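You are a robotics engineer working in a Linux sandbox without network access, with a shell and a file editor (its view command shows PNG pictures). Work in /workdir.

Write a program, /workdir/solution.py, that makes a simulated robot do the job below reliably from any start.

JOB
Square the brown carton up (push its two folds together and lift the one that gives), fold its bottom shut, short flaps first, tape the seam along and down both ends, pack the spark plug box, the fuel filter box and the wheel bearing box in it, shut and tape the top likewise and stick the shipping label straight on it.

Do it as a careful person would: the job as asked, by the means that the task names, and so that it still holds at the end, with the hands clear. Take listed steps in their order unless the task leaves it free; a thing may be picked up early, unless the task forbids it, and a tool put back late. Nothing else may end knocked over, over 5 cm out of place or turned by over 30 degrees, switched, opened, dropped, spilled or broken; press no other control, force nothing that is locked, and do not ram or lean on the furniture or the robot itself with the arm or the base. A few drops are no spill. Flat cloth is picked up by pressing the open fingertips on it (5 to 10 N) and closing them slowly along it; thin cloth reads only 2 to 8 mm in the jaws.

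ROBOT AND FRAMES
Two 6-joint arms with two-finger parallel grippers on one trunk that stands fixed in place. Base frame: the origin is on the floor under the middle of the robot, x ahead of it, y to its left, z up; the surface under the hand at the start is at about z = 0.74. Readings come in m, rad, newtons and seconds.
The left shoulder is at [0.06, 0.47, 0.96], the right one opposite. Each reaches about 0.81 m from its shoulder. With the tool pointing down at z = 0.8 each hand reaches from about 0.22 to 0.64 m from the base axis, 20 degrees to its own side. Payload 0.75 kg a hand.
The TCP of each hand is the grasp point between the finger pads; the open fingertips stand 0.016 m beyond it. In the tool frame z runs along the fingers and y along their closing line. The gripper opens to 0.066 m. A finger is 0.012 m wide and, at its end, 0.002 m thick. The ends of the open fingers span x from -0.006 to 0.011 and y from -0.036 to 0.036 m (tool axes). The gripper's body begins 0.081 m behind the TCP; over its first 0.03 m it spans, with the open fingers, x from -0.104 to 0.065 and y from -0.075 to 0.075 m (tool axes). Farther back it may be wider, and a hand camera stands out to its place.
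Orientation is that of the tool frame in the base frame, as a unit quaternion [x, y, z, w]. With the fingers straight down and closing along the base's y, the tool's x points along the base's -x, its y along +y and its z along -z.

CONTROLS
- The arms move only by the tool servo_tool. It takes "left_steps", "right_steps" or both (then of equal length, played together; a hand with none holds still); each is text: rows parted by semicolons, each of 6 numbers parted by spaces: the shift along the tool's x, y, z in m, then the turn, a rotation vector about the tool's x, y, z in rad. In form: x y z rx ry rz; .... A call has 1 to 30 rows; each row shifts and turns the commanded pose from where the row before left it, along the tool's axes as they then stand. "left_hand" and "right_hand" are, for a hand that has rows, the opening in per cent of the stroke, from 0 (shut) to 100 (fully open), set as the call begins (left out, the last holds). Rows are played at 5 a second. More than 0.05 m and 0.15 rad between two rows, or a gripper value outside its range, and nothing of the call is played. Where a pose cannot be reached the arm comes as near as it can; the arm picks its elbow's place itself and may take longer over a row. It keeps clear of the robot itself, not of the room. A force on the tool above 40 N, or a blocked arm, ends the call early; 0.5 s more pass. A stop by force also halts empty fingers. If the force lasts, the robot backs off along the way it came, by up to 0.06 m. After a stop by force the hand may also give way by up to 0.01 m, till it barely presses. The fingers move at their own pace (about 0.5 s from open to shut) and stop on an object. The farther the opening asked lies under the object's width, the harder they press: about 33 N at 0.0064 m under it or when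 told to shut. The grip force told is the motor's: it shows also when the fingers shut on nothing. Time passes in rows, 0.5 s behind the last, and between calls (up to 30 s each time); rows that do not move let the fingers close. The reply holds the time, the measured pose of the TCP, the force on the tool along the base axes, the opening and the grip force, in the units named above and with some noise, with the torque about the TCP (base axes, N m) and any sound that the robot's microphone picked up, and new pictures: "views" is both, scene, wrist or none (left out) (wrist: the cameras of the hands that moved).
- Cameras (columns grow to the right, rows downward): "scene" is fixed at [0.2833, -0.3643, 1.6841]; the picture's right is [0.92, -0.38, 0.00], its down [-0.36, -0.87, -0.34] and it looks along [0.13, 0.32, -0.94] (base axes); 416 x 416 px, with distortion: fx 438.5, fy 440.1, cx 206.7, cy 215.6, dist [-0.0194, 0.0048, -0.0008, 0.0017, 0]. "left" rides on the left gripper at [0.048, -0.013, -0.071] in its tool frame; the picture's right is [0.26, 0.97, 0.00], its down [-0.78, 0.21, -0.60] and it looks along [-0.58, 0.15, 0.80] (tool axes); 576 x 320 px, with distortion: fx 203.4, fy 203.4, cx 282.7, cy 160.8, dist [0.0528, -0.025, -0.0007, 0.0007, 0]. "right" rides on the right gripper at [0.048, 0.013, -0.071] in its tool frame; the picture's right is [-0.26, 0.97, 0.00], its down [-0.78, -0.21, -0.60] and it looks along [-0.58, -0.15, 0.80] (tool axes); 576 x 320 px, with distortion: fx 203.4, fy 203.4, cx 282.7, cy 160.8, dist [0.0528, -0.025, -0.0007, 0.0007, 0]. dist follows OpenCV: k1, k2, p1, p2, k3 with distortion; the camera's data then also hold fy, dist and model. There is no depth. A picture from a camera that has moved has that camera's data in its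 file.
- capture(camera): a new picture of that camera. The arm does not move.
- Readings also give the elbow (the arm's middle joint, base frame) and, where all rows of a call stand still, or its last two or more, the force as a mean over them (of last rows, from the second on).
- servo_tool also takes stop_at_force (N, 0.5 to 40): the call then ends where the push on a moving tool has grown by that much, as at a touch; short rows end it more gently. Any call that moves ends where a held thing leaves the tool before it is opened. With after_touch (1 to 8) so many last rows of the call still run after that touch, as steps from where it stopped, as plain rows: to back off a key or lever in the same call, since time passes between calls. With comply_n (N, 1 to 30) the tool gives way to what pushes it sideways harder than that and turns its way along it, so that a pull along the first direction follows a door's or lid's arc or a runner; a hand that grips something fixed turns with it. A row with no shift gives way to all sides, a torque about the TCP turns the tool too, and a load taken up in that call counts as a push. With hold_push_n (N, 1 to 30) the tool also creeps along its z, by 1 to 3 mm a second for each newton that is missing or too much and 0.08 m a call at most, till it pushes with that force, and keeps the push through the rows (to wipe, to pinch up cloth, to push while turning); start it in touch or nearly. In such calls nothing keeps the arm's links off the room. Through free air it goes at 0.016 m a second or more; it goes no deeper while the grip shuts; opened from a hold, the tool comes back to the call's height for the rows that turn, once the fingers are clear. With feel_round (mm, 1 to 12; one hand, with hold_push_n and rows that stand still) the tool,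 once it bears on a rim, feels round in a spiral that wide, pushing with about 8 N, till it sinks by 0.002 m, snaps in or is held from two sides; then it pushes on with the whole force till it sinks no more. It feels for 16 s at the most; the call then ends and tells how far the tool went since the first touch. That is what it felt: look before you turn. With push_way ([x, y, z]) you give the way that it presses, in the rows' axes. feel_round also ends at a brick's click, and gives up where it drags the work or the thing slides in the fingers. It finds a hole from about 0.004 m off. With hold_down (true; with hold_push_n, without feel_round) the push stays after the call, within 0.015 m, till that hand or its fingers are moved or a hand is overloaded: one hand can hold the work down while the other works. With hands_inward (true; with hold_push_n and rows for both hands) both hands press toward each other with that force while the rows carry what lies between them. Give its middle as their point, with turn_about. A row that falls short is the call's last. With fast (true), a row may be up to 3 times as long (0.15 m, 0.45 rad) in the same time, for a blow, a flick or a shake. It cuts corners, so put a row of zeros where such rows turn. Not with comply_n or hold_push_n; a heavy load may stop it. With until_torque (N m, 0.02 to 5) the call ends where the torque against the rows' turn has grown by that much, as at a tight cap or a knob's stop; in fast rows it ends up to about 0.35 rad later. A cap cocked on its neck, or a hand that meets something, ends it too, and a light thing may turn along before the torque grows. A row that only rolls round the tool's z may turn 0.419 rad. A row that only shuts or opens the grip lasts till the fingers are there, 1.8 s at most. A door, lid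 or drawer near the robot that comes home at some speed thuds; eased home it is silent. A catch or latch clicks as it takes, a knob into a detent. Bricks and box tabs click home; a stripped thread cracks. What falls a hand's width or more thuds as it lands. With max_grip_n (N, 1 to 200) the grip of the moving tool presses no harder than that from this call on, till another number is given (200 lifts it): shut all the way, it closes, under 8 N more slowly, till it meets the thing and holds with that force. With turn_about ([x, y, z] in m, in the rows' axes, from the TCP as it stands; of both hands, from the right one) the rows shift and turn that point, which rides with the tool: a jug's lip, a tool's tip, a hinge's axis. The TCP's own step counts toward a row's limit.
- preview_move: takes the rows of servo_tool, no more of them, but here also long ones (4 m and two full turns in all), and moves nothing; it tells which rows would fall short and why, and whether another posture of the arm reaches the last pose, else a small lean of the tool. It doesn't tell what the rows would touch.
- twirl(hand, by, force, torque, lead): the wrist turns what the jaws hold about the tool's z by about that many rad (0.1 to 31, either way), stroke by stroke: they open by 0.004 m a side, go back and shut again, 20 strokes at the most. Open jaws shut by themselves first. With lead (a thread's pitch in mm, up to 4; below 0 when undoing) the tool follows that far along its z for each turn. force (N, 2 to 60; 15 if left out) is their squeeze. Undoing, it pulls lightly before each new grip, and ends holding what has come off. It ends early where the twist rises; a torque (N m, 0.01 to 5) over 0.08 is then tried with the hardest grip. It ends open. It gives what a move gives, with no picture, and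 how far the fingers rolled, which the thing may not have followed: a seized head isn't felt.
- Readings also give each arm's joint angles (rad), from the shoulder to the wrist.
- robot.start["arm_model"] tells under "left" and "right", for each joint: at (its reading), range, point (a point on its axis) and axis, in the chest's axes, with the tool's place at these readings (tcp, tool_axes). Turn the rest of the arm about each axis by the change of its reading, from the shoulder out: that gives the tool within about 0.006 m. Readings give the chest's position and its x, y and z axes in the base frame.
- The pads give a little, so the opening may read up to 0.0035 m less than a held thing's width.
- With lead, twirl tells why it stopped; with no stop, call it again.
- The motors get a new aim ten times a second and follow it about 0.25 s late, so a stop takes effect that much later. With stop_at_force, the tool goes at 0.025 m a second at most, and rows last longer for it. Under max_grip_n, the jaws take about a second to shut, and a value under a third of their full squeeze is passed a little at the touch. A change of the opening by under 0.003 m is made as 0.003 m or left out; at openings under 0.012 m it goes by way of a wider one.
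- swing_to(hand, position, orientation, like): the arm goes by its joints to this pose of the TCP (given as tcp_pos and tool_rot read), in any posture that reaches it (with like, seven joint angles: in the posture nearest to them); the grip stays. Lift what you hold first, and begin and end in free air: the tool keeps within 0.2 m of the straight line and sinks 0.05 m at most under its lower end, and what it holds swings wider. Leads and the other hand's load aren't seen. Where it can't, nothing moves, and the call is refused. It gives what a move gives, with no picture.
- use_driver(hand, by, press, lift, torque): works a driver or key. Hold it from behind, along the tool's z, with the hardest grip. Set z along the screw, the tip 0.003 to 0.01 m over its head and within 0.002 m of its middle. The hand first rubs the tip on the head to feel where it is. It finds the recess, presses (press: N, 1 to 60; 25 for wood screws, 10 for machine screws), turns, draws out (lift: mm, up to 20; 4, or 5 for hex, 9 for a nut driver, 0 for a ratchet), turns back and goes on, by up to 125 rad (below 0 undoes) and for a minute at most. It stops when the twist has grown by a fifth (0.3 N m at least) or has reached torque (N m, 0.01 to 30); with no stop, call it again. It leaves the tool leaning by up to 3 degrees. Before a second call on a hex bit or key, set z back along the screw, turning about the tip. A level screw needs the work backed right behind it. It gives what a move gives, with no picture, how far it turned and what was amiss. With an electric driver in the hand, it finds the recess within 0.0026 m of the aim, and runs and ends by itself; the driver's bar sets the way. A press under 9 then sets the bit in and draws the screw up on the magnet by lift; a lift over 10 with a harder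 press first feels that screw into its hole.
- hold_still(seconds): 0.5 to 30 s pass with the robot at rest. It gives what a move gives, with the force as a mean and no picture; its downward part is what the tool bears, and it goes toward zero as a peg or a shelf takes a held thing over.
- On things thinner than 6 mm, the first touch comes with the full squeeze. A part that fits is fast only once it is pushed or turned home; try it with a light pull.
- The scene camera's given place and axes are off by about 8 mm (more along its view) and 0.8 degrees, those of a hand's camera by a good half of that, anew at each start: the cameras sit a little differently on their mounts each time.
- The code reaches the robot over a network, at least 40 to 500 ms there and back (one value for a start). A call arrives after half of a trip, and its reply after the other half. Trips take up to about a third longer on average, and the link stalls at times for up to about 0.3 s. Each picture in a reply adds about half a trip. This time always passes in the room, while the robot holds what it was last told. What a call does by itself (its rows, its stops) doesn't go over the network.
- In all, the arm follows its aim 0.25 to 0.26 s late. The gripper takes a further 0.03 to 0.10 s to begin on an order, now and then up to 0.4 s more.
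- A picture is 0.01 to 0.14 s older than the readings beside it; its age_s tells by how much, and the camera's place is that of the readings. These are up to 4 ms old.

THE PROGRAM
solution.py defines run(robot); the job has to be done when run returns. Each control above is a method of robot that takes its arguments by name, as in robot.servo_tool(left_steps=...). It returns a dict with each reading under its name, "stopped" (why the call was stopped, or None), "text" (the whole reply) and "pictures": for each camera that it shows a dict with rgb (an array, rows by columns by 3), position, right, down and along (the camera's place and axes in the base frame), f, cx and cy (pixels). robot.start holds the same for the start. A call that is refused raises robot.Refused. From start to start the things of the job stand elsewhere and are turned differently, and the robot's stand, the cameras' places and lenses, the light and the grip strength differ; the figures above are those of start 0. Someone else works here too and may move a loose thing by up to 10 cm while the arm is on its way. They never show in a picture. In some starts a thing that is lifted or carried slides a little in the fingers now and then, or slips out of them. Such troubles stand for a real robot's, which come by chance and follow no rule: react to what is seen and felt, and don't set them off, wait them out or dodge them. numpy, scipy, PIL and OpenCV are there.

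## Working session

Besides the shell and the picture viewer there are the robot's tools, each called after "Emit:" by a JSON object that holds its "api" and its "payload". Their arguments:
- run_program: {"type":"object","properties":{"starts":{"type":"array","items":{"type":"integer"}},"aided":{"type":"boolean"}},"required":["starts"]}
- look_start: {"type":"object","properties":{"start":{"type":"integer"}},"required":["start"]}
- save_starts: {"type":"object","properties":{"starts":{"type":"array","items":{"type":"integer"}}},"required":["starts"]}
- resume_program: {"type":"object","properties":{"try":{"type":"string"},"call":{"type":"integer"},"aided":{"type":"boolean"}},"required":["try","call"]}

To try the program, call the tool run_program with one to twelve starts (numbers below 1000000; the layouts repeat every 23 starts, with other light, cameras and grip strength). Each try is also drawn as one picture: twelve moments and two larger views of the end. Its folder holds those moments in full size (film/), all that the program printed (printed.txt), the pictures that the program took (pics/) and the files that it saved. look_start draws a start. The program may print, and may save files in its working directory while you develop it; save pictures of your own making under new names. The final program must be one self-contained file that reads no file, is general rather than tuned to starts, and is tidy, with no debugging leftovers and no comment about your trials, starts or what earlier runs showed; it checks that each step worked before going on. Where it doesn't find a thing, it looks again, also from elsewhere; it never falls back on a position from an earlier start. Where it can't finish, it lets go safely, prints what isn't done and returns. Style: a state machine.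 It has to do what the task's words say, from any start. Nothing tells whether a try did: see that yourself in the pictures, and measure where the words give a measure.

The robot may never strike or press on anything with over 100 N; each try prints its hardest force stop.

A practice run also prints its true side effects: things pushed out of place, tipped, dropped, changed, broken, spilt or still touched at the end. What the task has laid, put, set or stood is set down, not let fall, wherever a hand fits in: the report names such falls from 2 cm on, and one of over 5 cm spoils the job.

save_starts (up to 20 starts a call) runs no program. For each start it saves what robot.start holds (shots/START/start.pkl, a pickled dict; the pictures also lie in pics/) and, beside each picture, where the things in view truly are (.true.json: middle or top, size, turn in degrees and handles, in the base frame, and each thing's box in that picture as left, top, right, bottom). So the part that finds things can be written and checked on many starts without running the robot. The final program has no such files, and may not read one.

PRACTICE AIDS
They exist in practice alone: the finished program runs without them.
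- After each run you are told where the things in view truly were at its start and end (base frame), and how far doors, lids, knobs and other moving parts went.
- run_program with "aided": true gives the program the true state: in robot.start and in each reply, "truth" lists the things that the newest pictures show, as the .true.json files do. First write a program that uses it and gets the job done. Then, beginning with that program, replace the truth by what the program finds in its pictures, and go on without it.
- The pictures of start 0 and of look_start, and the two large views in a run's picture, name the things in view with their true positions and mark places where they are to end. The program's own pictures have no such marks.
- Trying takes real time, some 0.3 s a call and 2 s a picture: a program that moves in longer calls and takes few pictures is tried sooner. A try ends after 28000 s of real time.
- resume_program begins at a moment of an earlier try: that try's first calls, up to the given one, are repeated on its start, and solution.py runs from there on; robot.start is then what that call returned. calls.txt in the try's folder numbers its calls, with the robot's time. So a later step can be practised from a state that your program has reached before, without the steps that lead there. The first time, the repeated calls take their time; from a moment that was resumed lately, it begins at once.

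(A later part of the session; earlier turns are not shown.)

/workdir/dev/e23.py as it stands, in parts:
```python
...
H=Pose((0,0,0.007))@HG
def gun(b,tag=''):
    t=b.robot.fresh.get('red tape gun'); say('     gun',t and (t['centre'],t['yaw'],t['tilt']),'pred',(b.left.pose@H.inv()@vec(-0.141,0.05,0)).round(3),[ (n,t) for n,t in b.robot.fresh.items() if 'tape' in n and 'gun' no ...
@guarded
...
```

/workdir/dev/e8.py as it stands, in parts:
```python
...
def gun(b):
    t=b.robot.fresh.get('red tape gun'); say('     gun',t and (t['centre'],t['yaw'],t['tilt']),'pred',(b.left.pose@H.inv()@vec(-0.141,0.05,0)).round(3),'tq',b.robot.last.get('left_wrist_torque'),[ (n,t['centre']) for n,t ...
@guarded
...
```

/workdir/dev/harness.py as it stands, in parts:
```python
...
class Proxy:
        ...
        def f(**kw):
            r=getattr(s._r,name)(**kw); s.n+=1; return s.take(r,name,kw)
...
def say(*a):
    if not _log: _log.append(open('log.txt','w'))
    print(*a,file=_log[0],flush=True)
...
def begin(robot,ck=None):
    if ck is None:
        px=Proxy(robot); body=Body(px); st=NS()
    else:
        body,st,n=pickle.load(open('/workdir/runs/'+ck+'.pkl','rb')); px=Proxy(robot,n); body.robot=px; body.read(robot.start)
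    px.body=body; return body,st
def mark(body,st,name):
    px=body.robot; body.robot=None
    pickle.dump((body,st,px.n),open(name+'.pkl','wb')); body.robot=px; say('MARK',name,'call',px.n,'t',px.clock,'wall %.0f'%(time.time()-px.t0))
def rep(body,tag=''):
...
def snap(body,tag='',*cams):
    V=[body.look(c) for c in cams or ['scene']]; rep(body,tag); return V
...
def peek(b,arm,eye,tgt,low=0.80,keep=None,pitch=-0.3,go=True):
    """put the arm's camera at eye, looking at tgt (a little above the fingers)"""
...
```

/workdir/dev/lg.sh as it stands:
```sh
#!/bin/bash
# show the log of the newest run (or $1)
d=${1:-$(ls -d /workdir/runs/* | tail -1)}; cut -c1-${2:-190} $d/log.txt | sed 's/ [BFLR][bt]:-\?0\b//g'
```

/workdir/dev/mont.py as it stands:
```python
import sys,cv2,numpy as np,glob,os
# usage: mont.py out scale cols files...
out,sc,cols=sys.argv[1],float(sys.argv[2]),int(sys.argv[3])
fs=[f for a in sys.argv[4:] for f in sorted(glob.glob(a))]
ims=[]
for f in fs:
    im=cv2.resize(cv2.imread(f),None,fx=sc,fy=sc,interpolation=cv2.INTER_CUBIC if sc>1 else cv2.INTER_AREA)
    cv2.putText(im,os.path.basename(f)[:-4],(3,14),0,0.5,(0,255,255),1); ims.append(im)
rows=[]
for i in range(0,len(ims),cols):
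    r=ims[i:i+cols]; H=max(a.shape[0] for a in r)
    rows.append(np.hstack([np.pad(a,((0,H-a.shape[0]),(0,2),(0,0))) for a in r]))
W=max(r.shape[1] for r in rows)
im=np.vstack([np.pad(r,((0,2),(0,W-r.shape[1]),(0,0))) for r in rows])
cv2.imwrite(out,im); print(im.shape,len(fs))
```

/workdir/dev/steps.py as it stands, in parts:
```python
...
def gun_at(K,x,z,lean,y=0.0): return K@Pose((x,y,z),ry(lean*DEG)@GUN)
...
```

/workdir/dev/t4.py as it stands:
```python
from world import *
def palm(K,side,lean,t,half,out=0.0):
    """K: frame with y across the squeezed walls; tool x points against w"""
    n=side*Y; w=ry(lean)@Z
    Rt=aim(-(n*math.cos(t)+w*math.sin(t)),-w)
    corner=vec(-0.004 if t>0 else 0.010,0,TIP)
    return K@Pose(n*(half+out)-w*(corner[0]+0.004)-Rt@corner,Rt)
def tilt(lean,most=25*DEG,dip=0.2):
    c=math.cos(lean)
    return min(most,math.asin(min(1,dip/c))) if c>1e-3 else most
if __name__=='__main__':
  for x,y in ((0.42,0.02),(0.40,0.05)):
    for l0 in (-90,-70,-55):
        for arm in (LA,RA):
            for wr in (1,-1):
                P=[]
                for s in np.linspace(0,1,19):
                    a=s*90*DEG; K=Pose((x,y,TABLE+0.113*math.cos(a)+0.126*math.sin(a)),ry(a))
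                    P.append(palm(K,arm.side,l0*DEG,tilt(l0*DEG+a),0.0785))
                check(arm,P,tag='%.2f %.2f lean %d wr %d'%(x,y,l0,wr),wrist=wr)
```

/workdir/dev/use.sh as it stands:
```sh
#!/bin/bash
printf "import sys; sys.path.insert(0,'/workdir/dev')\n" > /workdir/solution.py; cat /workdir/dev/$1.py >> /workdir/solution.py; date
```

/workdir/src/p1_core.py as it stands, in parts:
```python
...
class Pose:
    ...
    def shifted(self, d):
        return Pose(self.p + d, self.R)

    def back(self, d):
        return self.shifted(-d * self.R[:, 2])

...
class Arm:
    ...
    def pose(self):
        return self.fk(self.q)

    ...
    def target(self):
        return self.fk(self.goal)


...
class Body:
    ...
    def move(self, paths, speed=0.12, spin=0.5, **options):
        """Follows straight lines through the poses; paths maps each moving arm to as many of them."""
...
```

View /workdir/v/a.png

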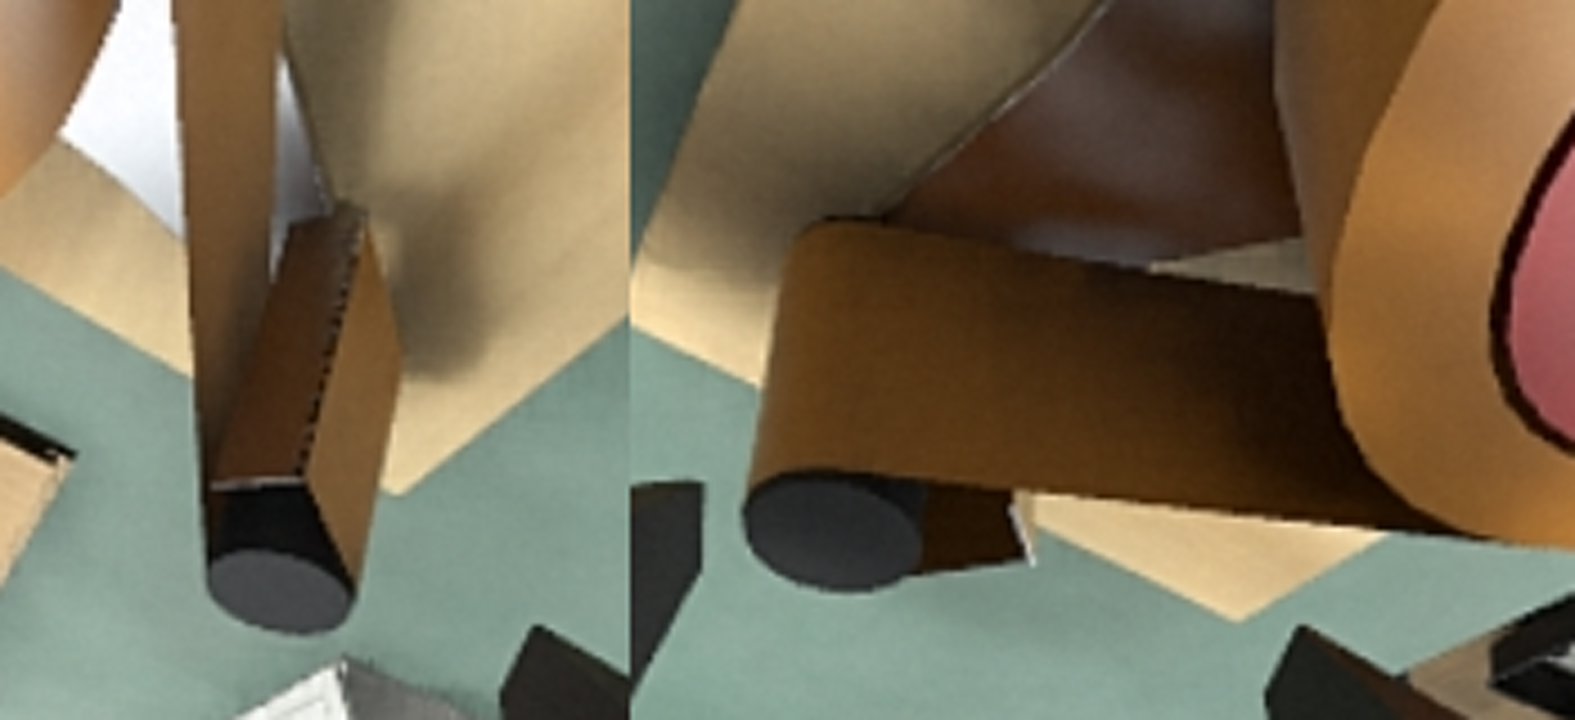

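```bash
cd /workdir/dev && cat > e25.py <<'EOF'
from harness import *
from steps import *
from e23 import H
def gun(b,tag=''):
    t=b.robot.fresh.get('red tape gun'); L=b.left; K=b.K; G=K.inv()@L.pose@H.inv()
    say('     roller',G.p.round(4),'gun off',t and (K.R.T@(vec(*t['centre'])-L.pose@H.inv()@vec(-0.141,0.05,0))*1000).round(),'tq',b.robot.last.get('left_wrist_torque'),'w',L.width,[ (n,t) for n,t in b.robot.fresh.items() if 'tape' in n and 'gun' not in n])
@guarded
def run(robot):
    b,st=begin(robot,'053_start20/before'); L,R=b.left,b.right; P=(L,R); b.K=K=st.K
    def go(ks,f=(0,0),speed=0.04,**kw):
        b.move({L:[gun_at(K,*k)@H for k in ks]},speed=speed,push={L:K.R@vec(f[0],0,3.8+f[1])},**kw)
    b.move({R:R.target.shifted(-0.006*Z)},speed=0.01)
    for d in (0.008,0.016,0.024,0.032):
        go([(-0.1255+d,0,-25)],speed=0.02); snap(b,'in %.3f'%d); gun(b)
    mark(b,st,'pressed')
    go([(-0.1255+0.028,0.04,-25)],speed=0.02); snap(b,'up'); gun(b); mark(b,st,'up')
    go([(-0.135,0.06,-25),(-0.14,0.09,-25)],speed=0.02); snap(b,'away'); gun(b)
    b.move({R:R.target.back(0.1).shifted(0.03*Z)},push={R:0*Z})
    peek(b,R,K@vec(-0.25,-0.12,0.12),K@vec(-0.11,0,0.04),low=0.85); rep(b)
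EOF
cd ..; dev/use.sh e25
```

```text
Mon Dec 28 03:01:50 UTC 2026
```

Emit:
{"api": "resume_program", "payload": {"try": "053_start20", "call": 187, "aided": true}}

```text
start 20: the program ran to its end; ended at 314 s after 18 calls; force stops 0; side effects: pk gun is still touched; picture: runs/055_start20/film.png
truly, at the start (base frame, m): brown carton middle [0.465, 0.105, 0.742], turned -90.0 degrees; spark plug box middle [0.355, -0.325, 0.759], turned -90.0 degrees; brown carton inside top [0.42, 0.105, 0.818], turned -90.0 degrees; fuel filter box middle [0.43, -0.35, 0.763], turned -90.0 degrees; wheel bearing box middle [0.435, -0.24, 0.758], turned -90.0 degrees; shipping label middle [0.56, -0.315, 0.821], turned -90.0 degrees; spares board middle [0.48, -0.295, 0.743], turned -90.0 degrees; label feeder middle [0.586, -0.315, 0.783], turned -90.0 degrees; brown carton left bottom flap middle [0.38, 0.14, 0.748], turned to 0.0 degrees (shut 90.0, open 0.0); brown carton front bottom flap middle [0.376, 0.105, 0.742], turned to 0.0 degrees (shut 90.0, open 0.0); brown carton left wall middle [0.465, 0.14, 0.748], turned to 2.0 degrees (shut 90.0, open 0.0); brown carton back bottom flap middle [0.376, -0.045, 0.751], turned to 0.0 degrees (shut 90.0, open 0.0); brown carton back wall middle [0.465, -0.045, 0.751], turned to 178.0 degrees (shut 90.0, open 0.0); brown carton right bottom flap middle [0.38, -0.08, 0.744], turned to -0.0 degrees (shut 90.0, open 0.0); brown carton left top flap middle [0.55, 0.14, 0.748], turned to 0.0 degrees (shut 90.0, open 0.0); brown carton front top flap middle [0.554, 0.105, 0.742], turned to 0.0 degrees (shut 90.0, open 0.0)
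truly, at the end (base frame, m): brown carton middle [0.365, 0.103, 0.866], turned -146.0 degrees; spark plug box middle [0.355, -0.325, 0.759], turned -90.0 degrees; fuel filter box middle [0.43, -0.35, 0.763], turned -90.0 degrees; shipping label middle [0.56, -0.315, 0.821], turned -90.0 degrees; red tape gun middle [0.206, -0.094, 1.064], turned 26.0 degrees; brown carton right bottom flap middle [0.345, -0.005, 0.909], turned to 96.6 degrees (shut 90.0, open 0.0); brown carton right wall middle [0.313, -0.025, 0.866], turned to 87.4 degrees (shut 90.0, open 0.0); brown carton back bottom flap middle [0.428, -0.003, 0.94], turned to 53.3 degrees (shut 90.0, open 0.0); brown carton back wall middle [0.445, -0.028, 0.866], turned to 92.6 degrees (shut 90.0, open 0.0); brown carton right top flap middle [0.313, -0.025, 0.782], turned to 0.1 degrees (shut 90.0, open 0.0); brown carton front bottom flap middle [0.382, 0.077, 0.94], turned to 53.4 degrees (shut 90.0, open 0.0); brown carton back top flap middle [0.445, -0.028, 0.778], turned to 0.7 degrees (shut 90.0, open 0.0); brown carton left bottom flap middle [0.466, 0.08, 0.906], turned to 100.6 degrees (shut 90.0, open 0.0); brown carton front top flap middle [0.366, 0.102, 0.778], turned to 1.1 degrees (shut 90.0, open 0.0); brown carton left wall middle [0.498, 0.1, 0.866], turned to 87.4 degrees (shut 90.0, open 0.0); spares board middle [0.48, -0.295, 0.743], turned -90.0 degrees
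truly, parts that move: brown carton left bottom flap turns from 90 (shut) to 0 (open) degrees: 0 at the start, 0 to 100.6 on the way, 100.6 at the end; brown carton front bottom flap turns from 90 (shut) to 0 (open) degrees: 0 at the start, 0 to 90.6 on the way, 53.4 at the end; brown carton left wall turns from 90 (shut) to 0 (open) degrees: 2 at the start, 2 to 87.4 on the way, 87.4 at the end; brown carton back bottom flap turns from 90 (shut) to 0 (open) degrees: 0 at the start, 0 to 90.5 on the way, 53.3 at the end; brown carton back wall turns from 90 (shut) to 0 (open) degrees: 178 at the start, 92.6 to 178 on the way, 92.6 at the end; brown carton right bottom flap turns from 90 (shut) to 0 (open) degrees: -0 at the start, -0 to 96.6 on the way, 96.6 at the end; brown carton left top flap turns from 90 (shut) to 0 (open) degrees: 0 at the start, 0 to 0 on the way, 0 at the end; brown carton front top flap turns from 90 (shut) to 0 (open) degrees: 0 at the start, 0 to 3.2 on the way, 1.1 at the end
```

```bash
cd /workdir && dev/lg.sh "" 230; python3 dev/mont.py v/a.png 1.2 3 "$(ls -d runs/* | tail -1)/p0(19[6-9]|2)*.png" || true; ls $(ls -d runs/* | tail -1)
```

```text
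190 in 0.008 l e[-7, -3, -2] F[-1, -14, -8] w22 r e[-1, -1, 1] F[-2, -3, 17] w66 |  Bb:90 Bw:93 Fb:91 Ft:3 Lb:101 Lw:87 Rb:97 C[0.367, 0.108, 0.866] y-146 t90
     roller [-0.128   0.0004 -0.004 ] gun off [-2.  1.  2.] tq None w 0.0218 []
192 in 0.016 l e[-10, -4, 0] F[-3, -14, -9] w22 r e[-1, -1, 1] F[-2, -2, 16] w66 |  Bb:90 Bw:93 Fb:91 Ft:3 Lb:101 Lw:87 Rb:97 C[0.367, 0.108, 0.866] y-146 t90
     roller [-0.1253 -0.0002 -0.0041] gun off [-2.  1.  2.] tq None w 0.0218 []
194 in 0.024 l e[-10, -5, 0] F[-4, -14, -10] w22 r e[-1, -1, 1] F[-1, -2, 17] w66 |  Bb:90 Bw:93 Fb:91 Ft:3 Lb:101 Lw:87 Rb:97 C[0.367, 0.108, 0.866] y-146 t90
     roller [-0.119  -0.0006 -0.0041] gun off [-4.  2.  2.] tq None w 0.0223 []
196 in 0.032 l e[-10, -4, -1] F[-3, -15, -7] w23 r e[-1, -1, 2] F[-2, -2, 16] w66 |  Bb:90 Bw:93 Fb:91 Ft:3 Lb:101 Lw:87 Rb:97 C[0.367, 0.108, 0.866] y-146 t90
     roller [-0.1117  0.0005 -0.0054] gun off [-6.  1.  2.] tq None w 0.0228 []
MARK pressed call 196 t 299.7 wall 15
198 up l e[-6, -3, -3] F[-3, -2, -11] w23 r e[-1, -1, 2] F[0, -2, 17] w66 |  Bb:90 Bw:93 Fb:91 Ft:3 Lb:101 Lw:87 Rb:97 C[0.367, 0.108, 0.866] y-146 t90
     roller [-0.1093 -0.0003  0.0343] gun off [-7.  1.  1.] tq None w 0.023 []
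MARK up call 198 t 303.0 wall 20
200 away l e[-1, -2, -4] F[0, 0, -12] w22 r e[-1, -1, 2] F[-2, -1, 16] w66 |  Bb:90 Bw:93 Fb:91 Ft:3 Lb:101 Lw:87 Rb:97 C[0.367, 0.108, 0.866] y-146 t90
     roller [-0.142  -0.0015  0.086 ] gun off [-0.  1.  0.] tq None w 0.0218 []
205  l e[-1, -2, 0] F[1, -5, -10] w22 r e[1, -1, 1] F[8, 5, -1] w66 |  Bb:53 Bt:1 Bw:93 Fb:53 Ft:1 Lb:101 Lw:87 Rb:97 Rw:87 C[0.365, 0.103, 0.866] y-146 t90
calls.txt
film
film.png
log.pkl
log.txt
p0187_scene.png
p0190_scene.png
p0192_scene.png
p0194_scene.png
p0196_scene.png
p0198_scene.png
p0200_scene.png
p0202_right.png
p0205_right.png
pics
pressed.pkl
printed.txt
solution.py
up.pklTraceback (most recent call last):
  File "/workdir/dev/mont.py", line 13, in <module>
    W=max(r.shape[1] for r in rows)
ValueError: max() iterable argument is empty
```

```bash
cd /workdir && ls runs/055_start20 | head -30 && cat dev/e23.py
```

```text
calls.txt
film
film.png
log.pkl
log.txt
p0187_scene.png
p0190_scene.png
p0192_scene.png
p0194_scene.png
p0196_scene.png
p0198_scene.png
p0200_scene.png
p0202_right.png
p0205_right.png
pics
pressed.pkl
printed.txt
solution.py
up.pkl
from harness import *
from steps import *
H=Pose((0,0,0.007))@HG
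def gun(b,tag=''):
    t=b.robot.fresh.get('red tape gun'); say('     gun',t and (t['centre'],t['yaw'],t['tilt']),'pred',(b.left.pose@H.inv()@vec(-0.141,0.05,0)).round(3),[ (n,t) for n,t in b.robot.fresh.items() if 'tape' in n and 'gun' not in n])
@guarded
def run(robot):
    b,st=begin(robot,'052_start20/hang'); L,R=b.left,b.right; P=(L,R); K=st.K
    def go(ks,f=(0,0),speed=0.04,**kw):
        b.move({L:[gun_at(K,*k)@H for k in ks]},speed=speed,push={L:K.R@vec(f[0],0,3.8+f[1])},**kw)
    b.press({R:-16*Z})
    go([(-0.16,0.06,-25,0.14),(-0.16,0.03,-25),(-0.145,0,-25)],speed=0.1); b.settle(L); snap(b,'before'); gun(b); mark(b,st,'before')
    go([(-0.1255,0,-25)],speed=0.02); b.press({L:K.R@vec(3.5,0,3.8)}); snap(b,'pressed'); gun(b)
    go([(-0.1255,0.05,-22)],(3.5,1.5),0.025); snap(b,'up'); gun(b)
    go([(-0.1255,0.054,-20),(-0.122,0.063,-18)],(3,-1),0.02); go([(-0.1135,0.0665,-15),(-0.085,0.0665,-10)],(2,-6),0.02); snap(b,'on top'); gun(b); mark(b,st,'top')
    b.move({R:R.target.back(0.1).shifted(0.03*Z)},push={R:0*Z}); snap(b,'free','scene','right'); gun(b); mark(b,st,'free')
    peek(b,R,K@vec(-0.22,-0.12,0.12),K@vec(-0.11,0,0.04),low=0.85); rep(b)
```

```bash
cd /workdir && cat src/p1_core.py
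```

```text
import math

import cv2
import numpy as np
from scipy import ndimage
from scipy.optimize import least_squares
from scipy.spatial.transform import Rotation

DEG = math.pi / 180
X, Y, Z = np.eye(3)
DOWN = np.diag([-1.0, 1.0, -1.0])
TABLE = 0.74
BOARD_TOP = TABLE + 0.006
TIP = 0.016                      # fingertips beyond the TCP
STROKE = 0.066


class Trouble(Exception):
    """A step did not work out."""


class Lost(Trouble):
    """What the fingers held has left them."""


# ---------------------------------------------------------------- geometry

def vec(*a):
    return np.array(a, float)


def unit(v):
    v = np.asarray(v, float)
    return v / np.linalg.norm(v)


def wrap(a, period=2 * math.pi):
    return (a + period / 2) % period - period / 2


def turn(v):
    """Rotation matrix of a rotation vector."""
    return cv2.Rodrigues(np.asarray(v, float).copy())[0]


def rotvec(R):
    return Rotation.from_matrix(R).as_rotvec()


def rx(a):
    c, s = math.cos(a), math.sin(a)
    return np.array([[1, 0, 0], [0, c, -s], [0, s, c]])


def ry(a):
    c, s = math.cos(a), math.sin(a)
    return np.array([[c, 0, s], [0, 1, 0], [-s, 0, c]])


def rz(a):
    c, s = math.cos(a), math.sin(a)
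    return np.array([[c, -s, 0], [s, c, 0], [0, 0, 1]])


def aim(z, x):
    """Rotation whose z is given and whose x lies as near to the given one as it can."""
    z = unit(z)
    x = unit(x - z * (z @ x))
    return np.column_stack([x, np.cross(z, x), z])


class Pose:
    def __init__(self, p=(0, 0, 0), R=None):
        self.p = np.array(p, float)
        self.R = np.eye(3) if R is None else np.array(R, float)

    def __matmul__(self, other):
        if isinstance(other, Pose):
            return Pose(self.p + self.R @ other.p, self.R @ other.R)
        return np.asarray(other, float) @ self.R.T + self.p

    def inv(self):
        return Pose(-self.R.T @ self.p, self.R.T)

    def shifted(self, d):
        return Pose(self.p + d, self.R)

    def back(self, d):
        return self.shifted(-d * self.R[:, 2])

    def toward(self, other, t):
        return Pose(self.p + t * (other.p - self.p), self.R @ turn(t * rotvec(self.R.T @ other.R)))

    def gap(self, other):
        return np.linalg.norm(other.p - self.p), np.linalg.norm(rotvec(self.R.T @ other.R))

    @property
    def yaw(self):
        return math.atan2(self.R[1, 0], self.R[0, 0])


def nudge(v):
    return Pose(v[:3], turn(v[3:6]))


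def flat(x, y, yaw, z=0.0):
    return Pose((x, y, z), rz(yaw))


def tip_at(p, R):
    """Pose of the TCP that puts the middle of the fingertips at p."""
    return Pose(p, R).back(TIP)


class Block:
    """An upright box standing on the table, given by its footprint and height."""

    def __init__(self, place, length, width, height):
        self.frame = Pose((*place.p[:2], TABLE + height / 2), place.R)
        self.half = vec(length, width, height) / 2

    def distance(self, points):
        out = abs(self.frame.inv() @ points) - self.half
        return np.linalg.norm(np.maximum(out, 0), axis=-1) + np.minimum(out.max(-1), 0)


def lattice(low, high, step=0.02):
    axes = [np.linspace(a, b, math.ceil((b - a) / step) + 1) for a, b in zip(low, high)]
    return np.stack(np.meshgrid(*axes, indexing="ij"), -1).reshape(-1, 3)


def finger_points(width):
    """Points on the edges of both fingers, in the tool frame."""
    return np.array([(x, side * (width / 2 + y), TIP - 0.071 * t)
                     for t in np.linspace(0, 1, 8) for side in (1, -1)
                     for x in (-0.002 - 0.022 * t, 0.010 + 0.02 * t) for y in (0, 0.002 + 0.025 * t)])


HAND_BODY = np.vstack([lattice((-0.03, -0.075, -0.105), (0.03, 0.075, -0.075)),
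                       lattice((0.04, -0.027, -0.09), (0.064, 0.027, -0.066)),
                       lattice((-0.11, -0.022, -0.14), (-0.06, 0.022, -0.09)),
                       lattice((-0.033, -0.033, -0.23), (0.033, 0.033, -0.105), 0.033)])


# ---------------------------------------------------------------- arms

class Arm:
    """Kinematics of one arm, with the errors that the survey finds in its readings."""

    LIMITS = np.array([[-3.054, 3.054], [-1.815, 1.2217], [0.2, 3.106],
                       [-3.054, 3.054], [-1.83, 2.199], [-3.054, 3.054]])
    UPPER, FORE, HAND = vec(0.0596, 0, 0.3), 0.3, 0.1998
    SOFTNESS = vec(0.38, 0.205, 0.17, 0.68, 0.3, 3.5) * DEG        # per N m
    push = np.zeros(3)                                             # force that the fingertips are to exert

    def __init__(self, name):
        self.name = name
        self.side = 1 if name == "left" else -1
        self.shoulder = vec(0.06, 0.47 * self.side, 0.96)
        self.errors = np.zeros(18)        # joint zeros, place of the base, seat of the camera
        self.q = self.goal = self.sent = None
        self.width = STROKE
        self.drift = np.zeros(6)          # what the model of sag and friction misses
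        self.slack = np.zeros(6)          # side of its friction that each joint rests on
        self.anchored = False

    def chain(self, q):
        """Nominal tool pose, and a point and the direction of each joint's axis."""
        s = -self.side
        R0 = rz(s * q[0])
        R1 = R0 @ ry(q[1])
        R2 = R1 @ ry(q[2])
        R3 = R2 @ rz(s * q[3])
        R4 = R3 @ ry(q[4])
        elbow = self.shoulder + R1 @ self.UPPER
        wrist = elbow + R2[:, 2] * self.FORE
        tool = Pose(wrist + R4[:, 2] * self.HAND, R4 @ rz(s * q[5]))
        points = np.array([self.shoulder, self.shoulder, elbow, wrist, wrist, wrist])
        axes = np.array([s * Z, R0[:, 1], R0[:, 1], s * R2[:, 2], R3[:, 1], s * R4[:, 2]])
        return tool, points, axes

    def base(self, errors):
        R = turn(errors[9:12])
        return Pose(self.shoulder + errors[6:9] - R @ self.shoulder, R)

    def fk(self, q, errors=None):
        errors = self.errors if errors is None else errors
        return self.base(errors) @ self.chain(q + errors[:6])[0]

    @property
    def wrist(self):
        """The way that the wrist is bent: 1 or -1."""
        return 1 if self.goal is None or self.goal[4] > 0 else -1

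    def ik(self, pose, wrist=None):
        """Joint readings that put the tool at the pose, or None."""
        q = self.solve(self.base(self.errors).inv() @ pose, wrist or self.wrist)
        return None if q is None else q - self.errors[:6]

    def solve(self, pose, wrist):
        s = -self.side
        w = pose.p - pose.R[:, 2] * self.HAND - self.shoulder
        upper, crook = np.linalg.norm(self.UPPER), math.atan2(self.UPPER[0], self.UPPER[2])
        c = (w @ w - upper ** 2 - self.FORE ** 2) / (2 * upper * self.FORE)
        if abs(c) > 1:
            return None
        bend, swing = math.acos(c), math.atan2(w[1], w[0])
        lean = (math.atan2(math.hypot(w[0], w[1]), w[2]) - crook
                - math.atan2(self.FORE * math.sin(bend), upper + self.FORE * c))
        M = (rz(swing) @ ry(lean + bend + crook)).T @ pose.R
        return vec(s * swing, lean, bend + crook, s * math.atan2(wrist * M[1, 2], wrist * M[0, 2]),
                   wrist * math.acos(min(1.0, max(-1.0, M[2, 2]))), s * math.atan2(wrist * M[2, 1], -wrist * M[2, 0]))

    def room(self, pose, wrist=None):
        """Angle left before the nearest joint stop or a straight wrist; below 0 if the pose is out of reach."""
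        q = self.ik(pose, wrist)
        if q is None:
            return -1.0
        return min(abs(q[4]) - 0.12, *(q - self.LIMITS[:, 0]), *(self.LIMITS[:, 1] - q))

    def give(self, q):
        """Sag and friction band of each joint, in rad."""
        tool, points, axes = self.chain(q)
        elbow, wrist = points[2], points[3]
        load = np.zeros(6)
        for mass, centre, borne in ((0.8, 0.3 * self.shoulder + 0.7 * elbow, 2),
                                    (0.73, 0.38 * elbow + 0.62 * wrist, 3),
                                    (0.72, wrist + tool.R @ vec(-0.01, 0, 0.069), 6)):
            moments = np.cross(centre - points[:borne], -9.81 * mass * Z)
            load[:borne] += (moments * axes[:borne]).sum(1)
        sag = vec(0, 0.205, 0.103, 0.8, 0.7, 0) * DEG * load
        sag -= self.SOFTNESS * (np.cross(tool @ (TIP * Z) - points, self.push) * axes).sum(1)
        return sag, vec(0.18, 0.68 + 0.07 * abs(load[1]), 0.5, 0.17, 0.3, 0.27) * DEG

    def command(self, q):
        """Nominal pose to ask for, so that the joints come to rest at q."""
        self.slack = np.clip(self.slack + (q - self.goal) / (0.25 * DEG), -1, 1)
        self.goal = q
        sag, band = self.give(q)
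        return self.chain(q - sag + band * self.slack + self.drift)[0]

    @property
    def pose(self):
        return self.fk(self.q)

    @property
    def target(self):
        return self.fk(self.goal)


# ---------------------------------------------------------------- cameras

class View:
    """One picture with the pose of its camera."""

    def __init__(self, picture, arm=None):
        self.rgb = np.asarray(picture["rgb"])
        self.focal = vec(picture["f"], picture.get("fy", picture["f"]))
        self.centre = vec(picture["cx"], picture["cy"])
        self.dist = np.asarray(picture.get("dist", np.zeros(5)), float)
        u, _, v = np.linalg.svd(np.column_stack([picture[k] for k in ("right", "down", "along")]))
        self.told = self.pose = Pose(picture["position"], u @ v)
        self.arm = arm
        if arm is not None:
            self.q, self.width = arm.q.copy(), arm.width
            self.seat = arm.chain(self.q)[0].inv() @ self.told

    def placed(self, errors):
        if self.arm is None:
            return self.told @ nudge(errors)
        return self.arm.fk(self.q, errors) @ self.seat @ nudge(errors[12:])

    def project(self, points):
        """Pixels of the points; those behind or far beside the camera land outside the picture."""
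        local = (np.asarray(points, float).reshape(-1, 3) - self.pose.p) @ self.pose.R
        x, y = (local[:, :2] / np.maximum(local[:, 2:], 1e-4)).T
        r2 = np.minimum(x * x + y * y, 3.0)
        k1, k2, p1, p2, k3 = self.dist
        gain = 1 + r2 * (k1 + r2 * (k2 + r2 * k3))
        uv = np.column_stack([x * gain + 2 * p1 * x * y + p2 * (r2 + 2 * x * x),
                              y * gain + 2 * p2 * x * y + p1 * (r2 + 2 * y * y)])
        uv[local[:, 2] < 0.005] = -1e4
        return np.clip(uv * self.focal + self.centre, -1e4, 1e4)

    def sights(self, uv):
        """Unit rays through the pixels, in the camera's frame."""
        K = np.array([[self.focal[0], 0, self.centre[0]], [0, self.focal[1], self.centre[1]], [0, 0, 1]])
        n = cv2.undistortPoints(np.asarray(uv, float).reshape(-1, 1, 2), K, self.dist).reshape(-1, 2)
        rays = np.column_stack([n, np.ones(len(n))])
        return rays / np.linalg.norm(rays, axis=1, keepdims=True)

    def on_level(self, uv, z):
        rays = self.sights(uv) @ self.pose.R.T
        return self.pose.p + rays * ((z - self.pose.p[2]) / rays[:, 2:])

    def sample(self, image, points, shape):
        uv = self.project(points).reshape(*shape, 2).astype(np.float32)
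        return cv2.remap(image, uv[..., 0], uv[..., 1], cv2.INTER_LINEAR)


# ---------------------------------------------------------------- motion

class Body:
    """Moves the arms along paths of true tool poses and takes pictures."""

    ROW = 0.2

    def __init__(self, robot):
        self.robot = robot
        self.left, self.right = Arm("left"), Arm("right")
        self.arms = {"left": self.left, "right": self.right}
        self.scene_errors = np.zeros(6)
        self.read(robot.start)
        for arm in self.arms.values():
            self.reset(arm)

    def read(self, reply):
        for name, arm in self.arms.items():
            if name + "_tcp_pos" not in reply:
                continue
            arm.width = float(reply[name + "_grip_width"])
            arm.force = np.array(reply[name + "_ft_force"], float)
            q = np.delete(np.array(reply[name + "_joint angles"], float), 2)
            arm.q = q
        return reply

    def call(self, control, **arguments):
        try:
            return self.read(getattr(self.robot, control)(**arguments))
        except self.robot.Refused as refusal:
            raise Trouble(f"{control} was refused: {refusal}")

    @staticmethod
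    def reset(arm):
        arm.drift, arm.slack, arm.push, arm.anchored = np.zeros(6), np.zeros(6), np.zeros(3), False
        arm.goal = arm.q.copy()
        arm.sent = arm.command(arm.goal)

    def look(self, camera):
        picture = self.call("capture", camera=camera)
        picture = picture["pictures"][camera] if "pictures" in picture else picture
        view = View(picture, self.arms.get(camera))
        view.pose = view.placed(self.scene_errors if view.arm is None else view.arm.errors)
        return view

    def swing(self, arm, q):
        """Goes by the joints, in free air. This also fixes where the commanded pose is."""
        arm.goal = arm.q.copy()
        asked = arm.command(q)
        try:
            reply = self.call("swing_to", hand=arm.name, position=asked.p.tolist(),
                              orientation=Rotation.from_matrix(asked.R).as_quat().tolist(),
                              like=np.insert(q, 2, 0.0).tolist())
        except Trouble:
            self.reset(arm)
            raise
        arm.sent, arm.anchored = asked, True
        self.check(reply, [arm])

    def check(self, reply, arms):
        if reply.get("stopped"):
            for arm in arms:
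                self.reset(arm)
            raise (Lost if "left the tool" in reply["stopped"] else Trouble)(f"the move was stopped: {reply['stopped']}")

    def play(self, joints, push=None, **options):
        """Plays rows of joint readings; joints maps each moving arm to its rows, push to its force at their end."""
        count = len(next(iter(joints.values())))
        ramps = {arm: np.linspace(arm.push, force, count + 1)[1:] for arm, force in (push or {}).items()}
        joints = {**{arm: [arm.goal] * count for arm in ramps}, **joints}
        rows = {arm: [] for arm in joints}
        for n, stations in enumerate(zip(*joints.values())):
            steps = {}
            for arm, q in zip(joints, stations):
                if arm in ramps:
                    arm.push = ramps[arm][n]
                asked = arm.command(q)
                steps[arm], arm.sent = arm.sent.inv() @ asked, asked
            gaps = np.array([Pose().gap(step) for step in steps.values()])
            parts = max(1, math.ceil((gaps / (0.049, 0.148)).max()))
            for arm, step in steps.items():
                spin = rotvec(step.R) / parts
                rows[arm] += [np.r_[turn(-i * spin) @ step.p / parts, spin] for i in range(parts)]
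        for first in range(0, len(next(iter(rows.values()))), 30):
            texts = {arm.name + "_steps": "; ".join(" ".join(f"{v:.6f}" for v in row) for row in part[first:first + 30])
                     for arm, part in rows.items()}
            self.check(self.call("servo_tool", views="none", **texts, **options), joints)

    def move(self, paths, speed=0.12, spin=0.5, **options):
        """Follows straight lines through the poses; paths maps each moving arm to as many of them."""
        paths = {arm: [path] if isinstance(path, Pose) else list(path) for arm, path in paths.items()}
        joints = {arm: [] for arm in paths}
        last = {arm: arm.target for arm in paths}
        for goals in zip(*paths.values()):
            gaps = [last[arm].gap(goal) for arm, goal in zip(paths, goals)]
            count = max(1, *(math.ceil(max(d / speed, a / spin) / self.ROW - 1e-6) for d, a in gaps))
            for arm, goal in zip(paths, goals):
                for i in range(1, count + 1):
                    pose = last[arm].toward(goal, i / count)
                    q = arm.ik(pose)
                    if arm.room(pose) < 0 or abs(q - (joints[arm] or [arm.goal])[-1]).max() > 1.0:
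                        raise Trouble(f"the {arm.name} arm cannot follow a path near {pose.p.round(3)}")
                    joints[arm].append(q)
                last[arm] = goal
        self.play(joints, **options)

    def sweep(self, goals, speed=0.2, spin=0.65):
        """Goes straight through joint space; goals maps each moving arm to its joint readings."""
        shares = np.linspace(0, 1, 21)
        count = 1
        for arm, q in goals.items():
            poses = [arm.fk(arm.goal + t * (q - arm.goal)) for t in shares]
            far, turned = np.max([a.gap(b) for a, b in zip(poses, poses[1:])], axis=0) * 20
            count = max(count, math.ceil(max(far / speed, turned / spin, abs(q - arm.goal).max() / 1.2) / self.ROW))
        self.play({arm: list(np.linspace(arm.goal, q, count + 1)[1:]) for arm, q in goals.items()})

    def settle(self, *arms, within=0.0015, tries=3):
        """Takes up what sag and friction have left, in free air."""
        for _ in range(tries):
            off = [arm for arm in arms if arm.pose.gap(arm.target)[0] > within]
            if any(arm.pose.gap(arm.target)[0] > 0.009 for arm in off):
                raise Trouble("a hand is held up by something")
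            if not off:
                return
            for arm in off:
                miss = arm.goal - arm.q
                far = abs(miss) > 0.12 * DEG
                onward = far & (np.sign(miss) * arm.slack > 0.5)
                arm.drift += np.where(onward, miss, 0.0)
                arm.slack = np.where(far, np.sign(miss), arm.slack)
            self.play({arm: [arm.goal] for arm in off})

    def press(self, push, rows=4):
        """Changes the force that the fingertips exert where they are."""
        self.play({arm: [arm.goal] * rows for arm in push}, push)

    def grip(self, arm, width, force=200):
        """Sets the opening and waits for the fingers."""
        self.play({arm: [arm.goal] * 3}, max_grip_n=force,
                  **{arm.name + "_hand": float(np.clip(100 * width / STROKE, 0, 100))})
```

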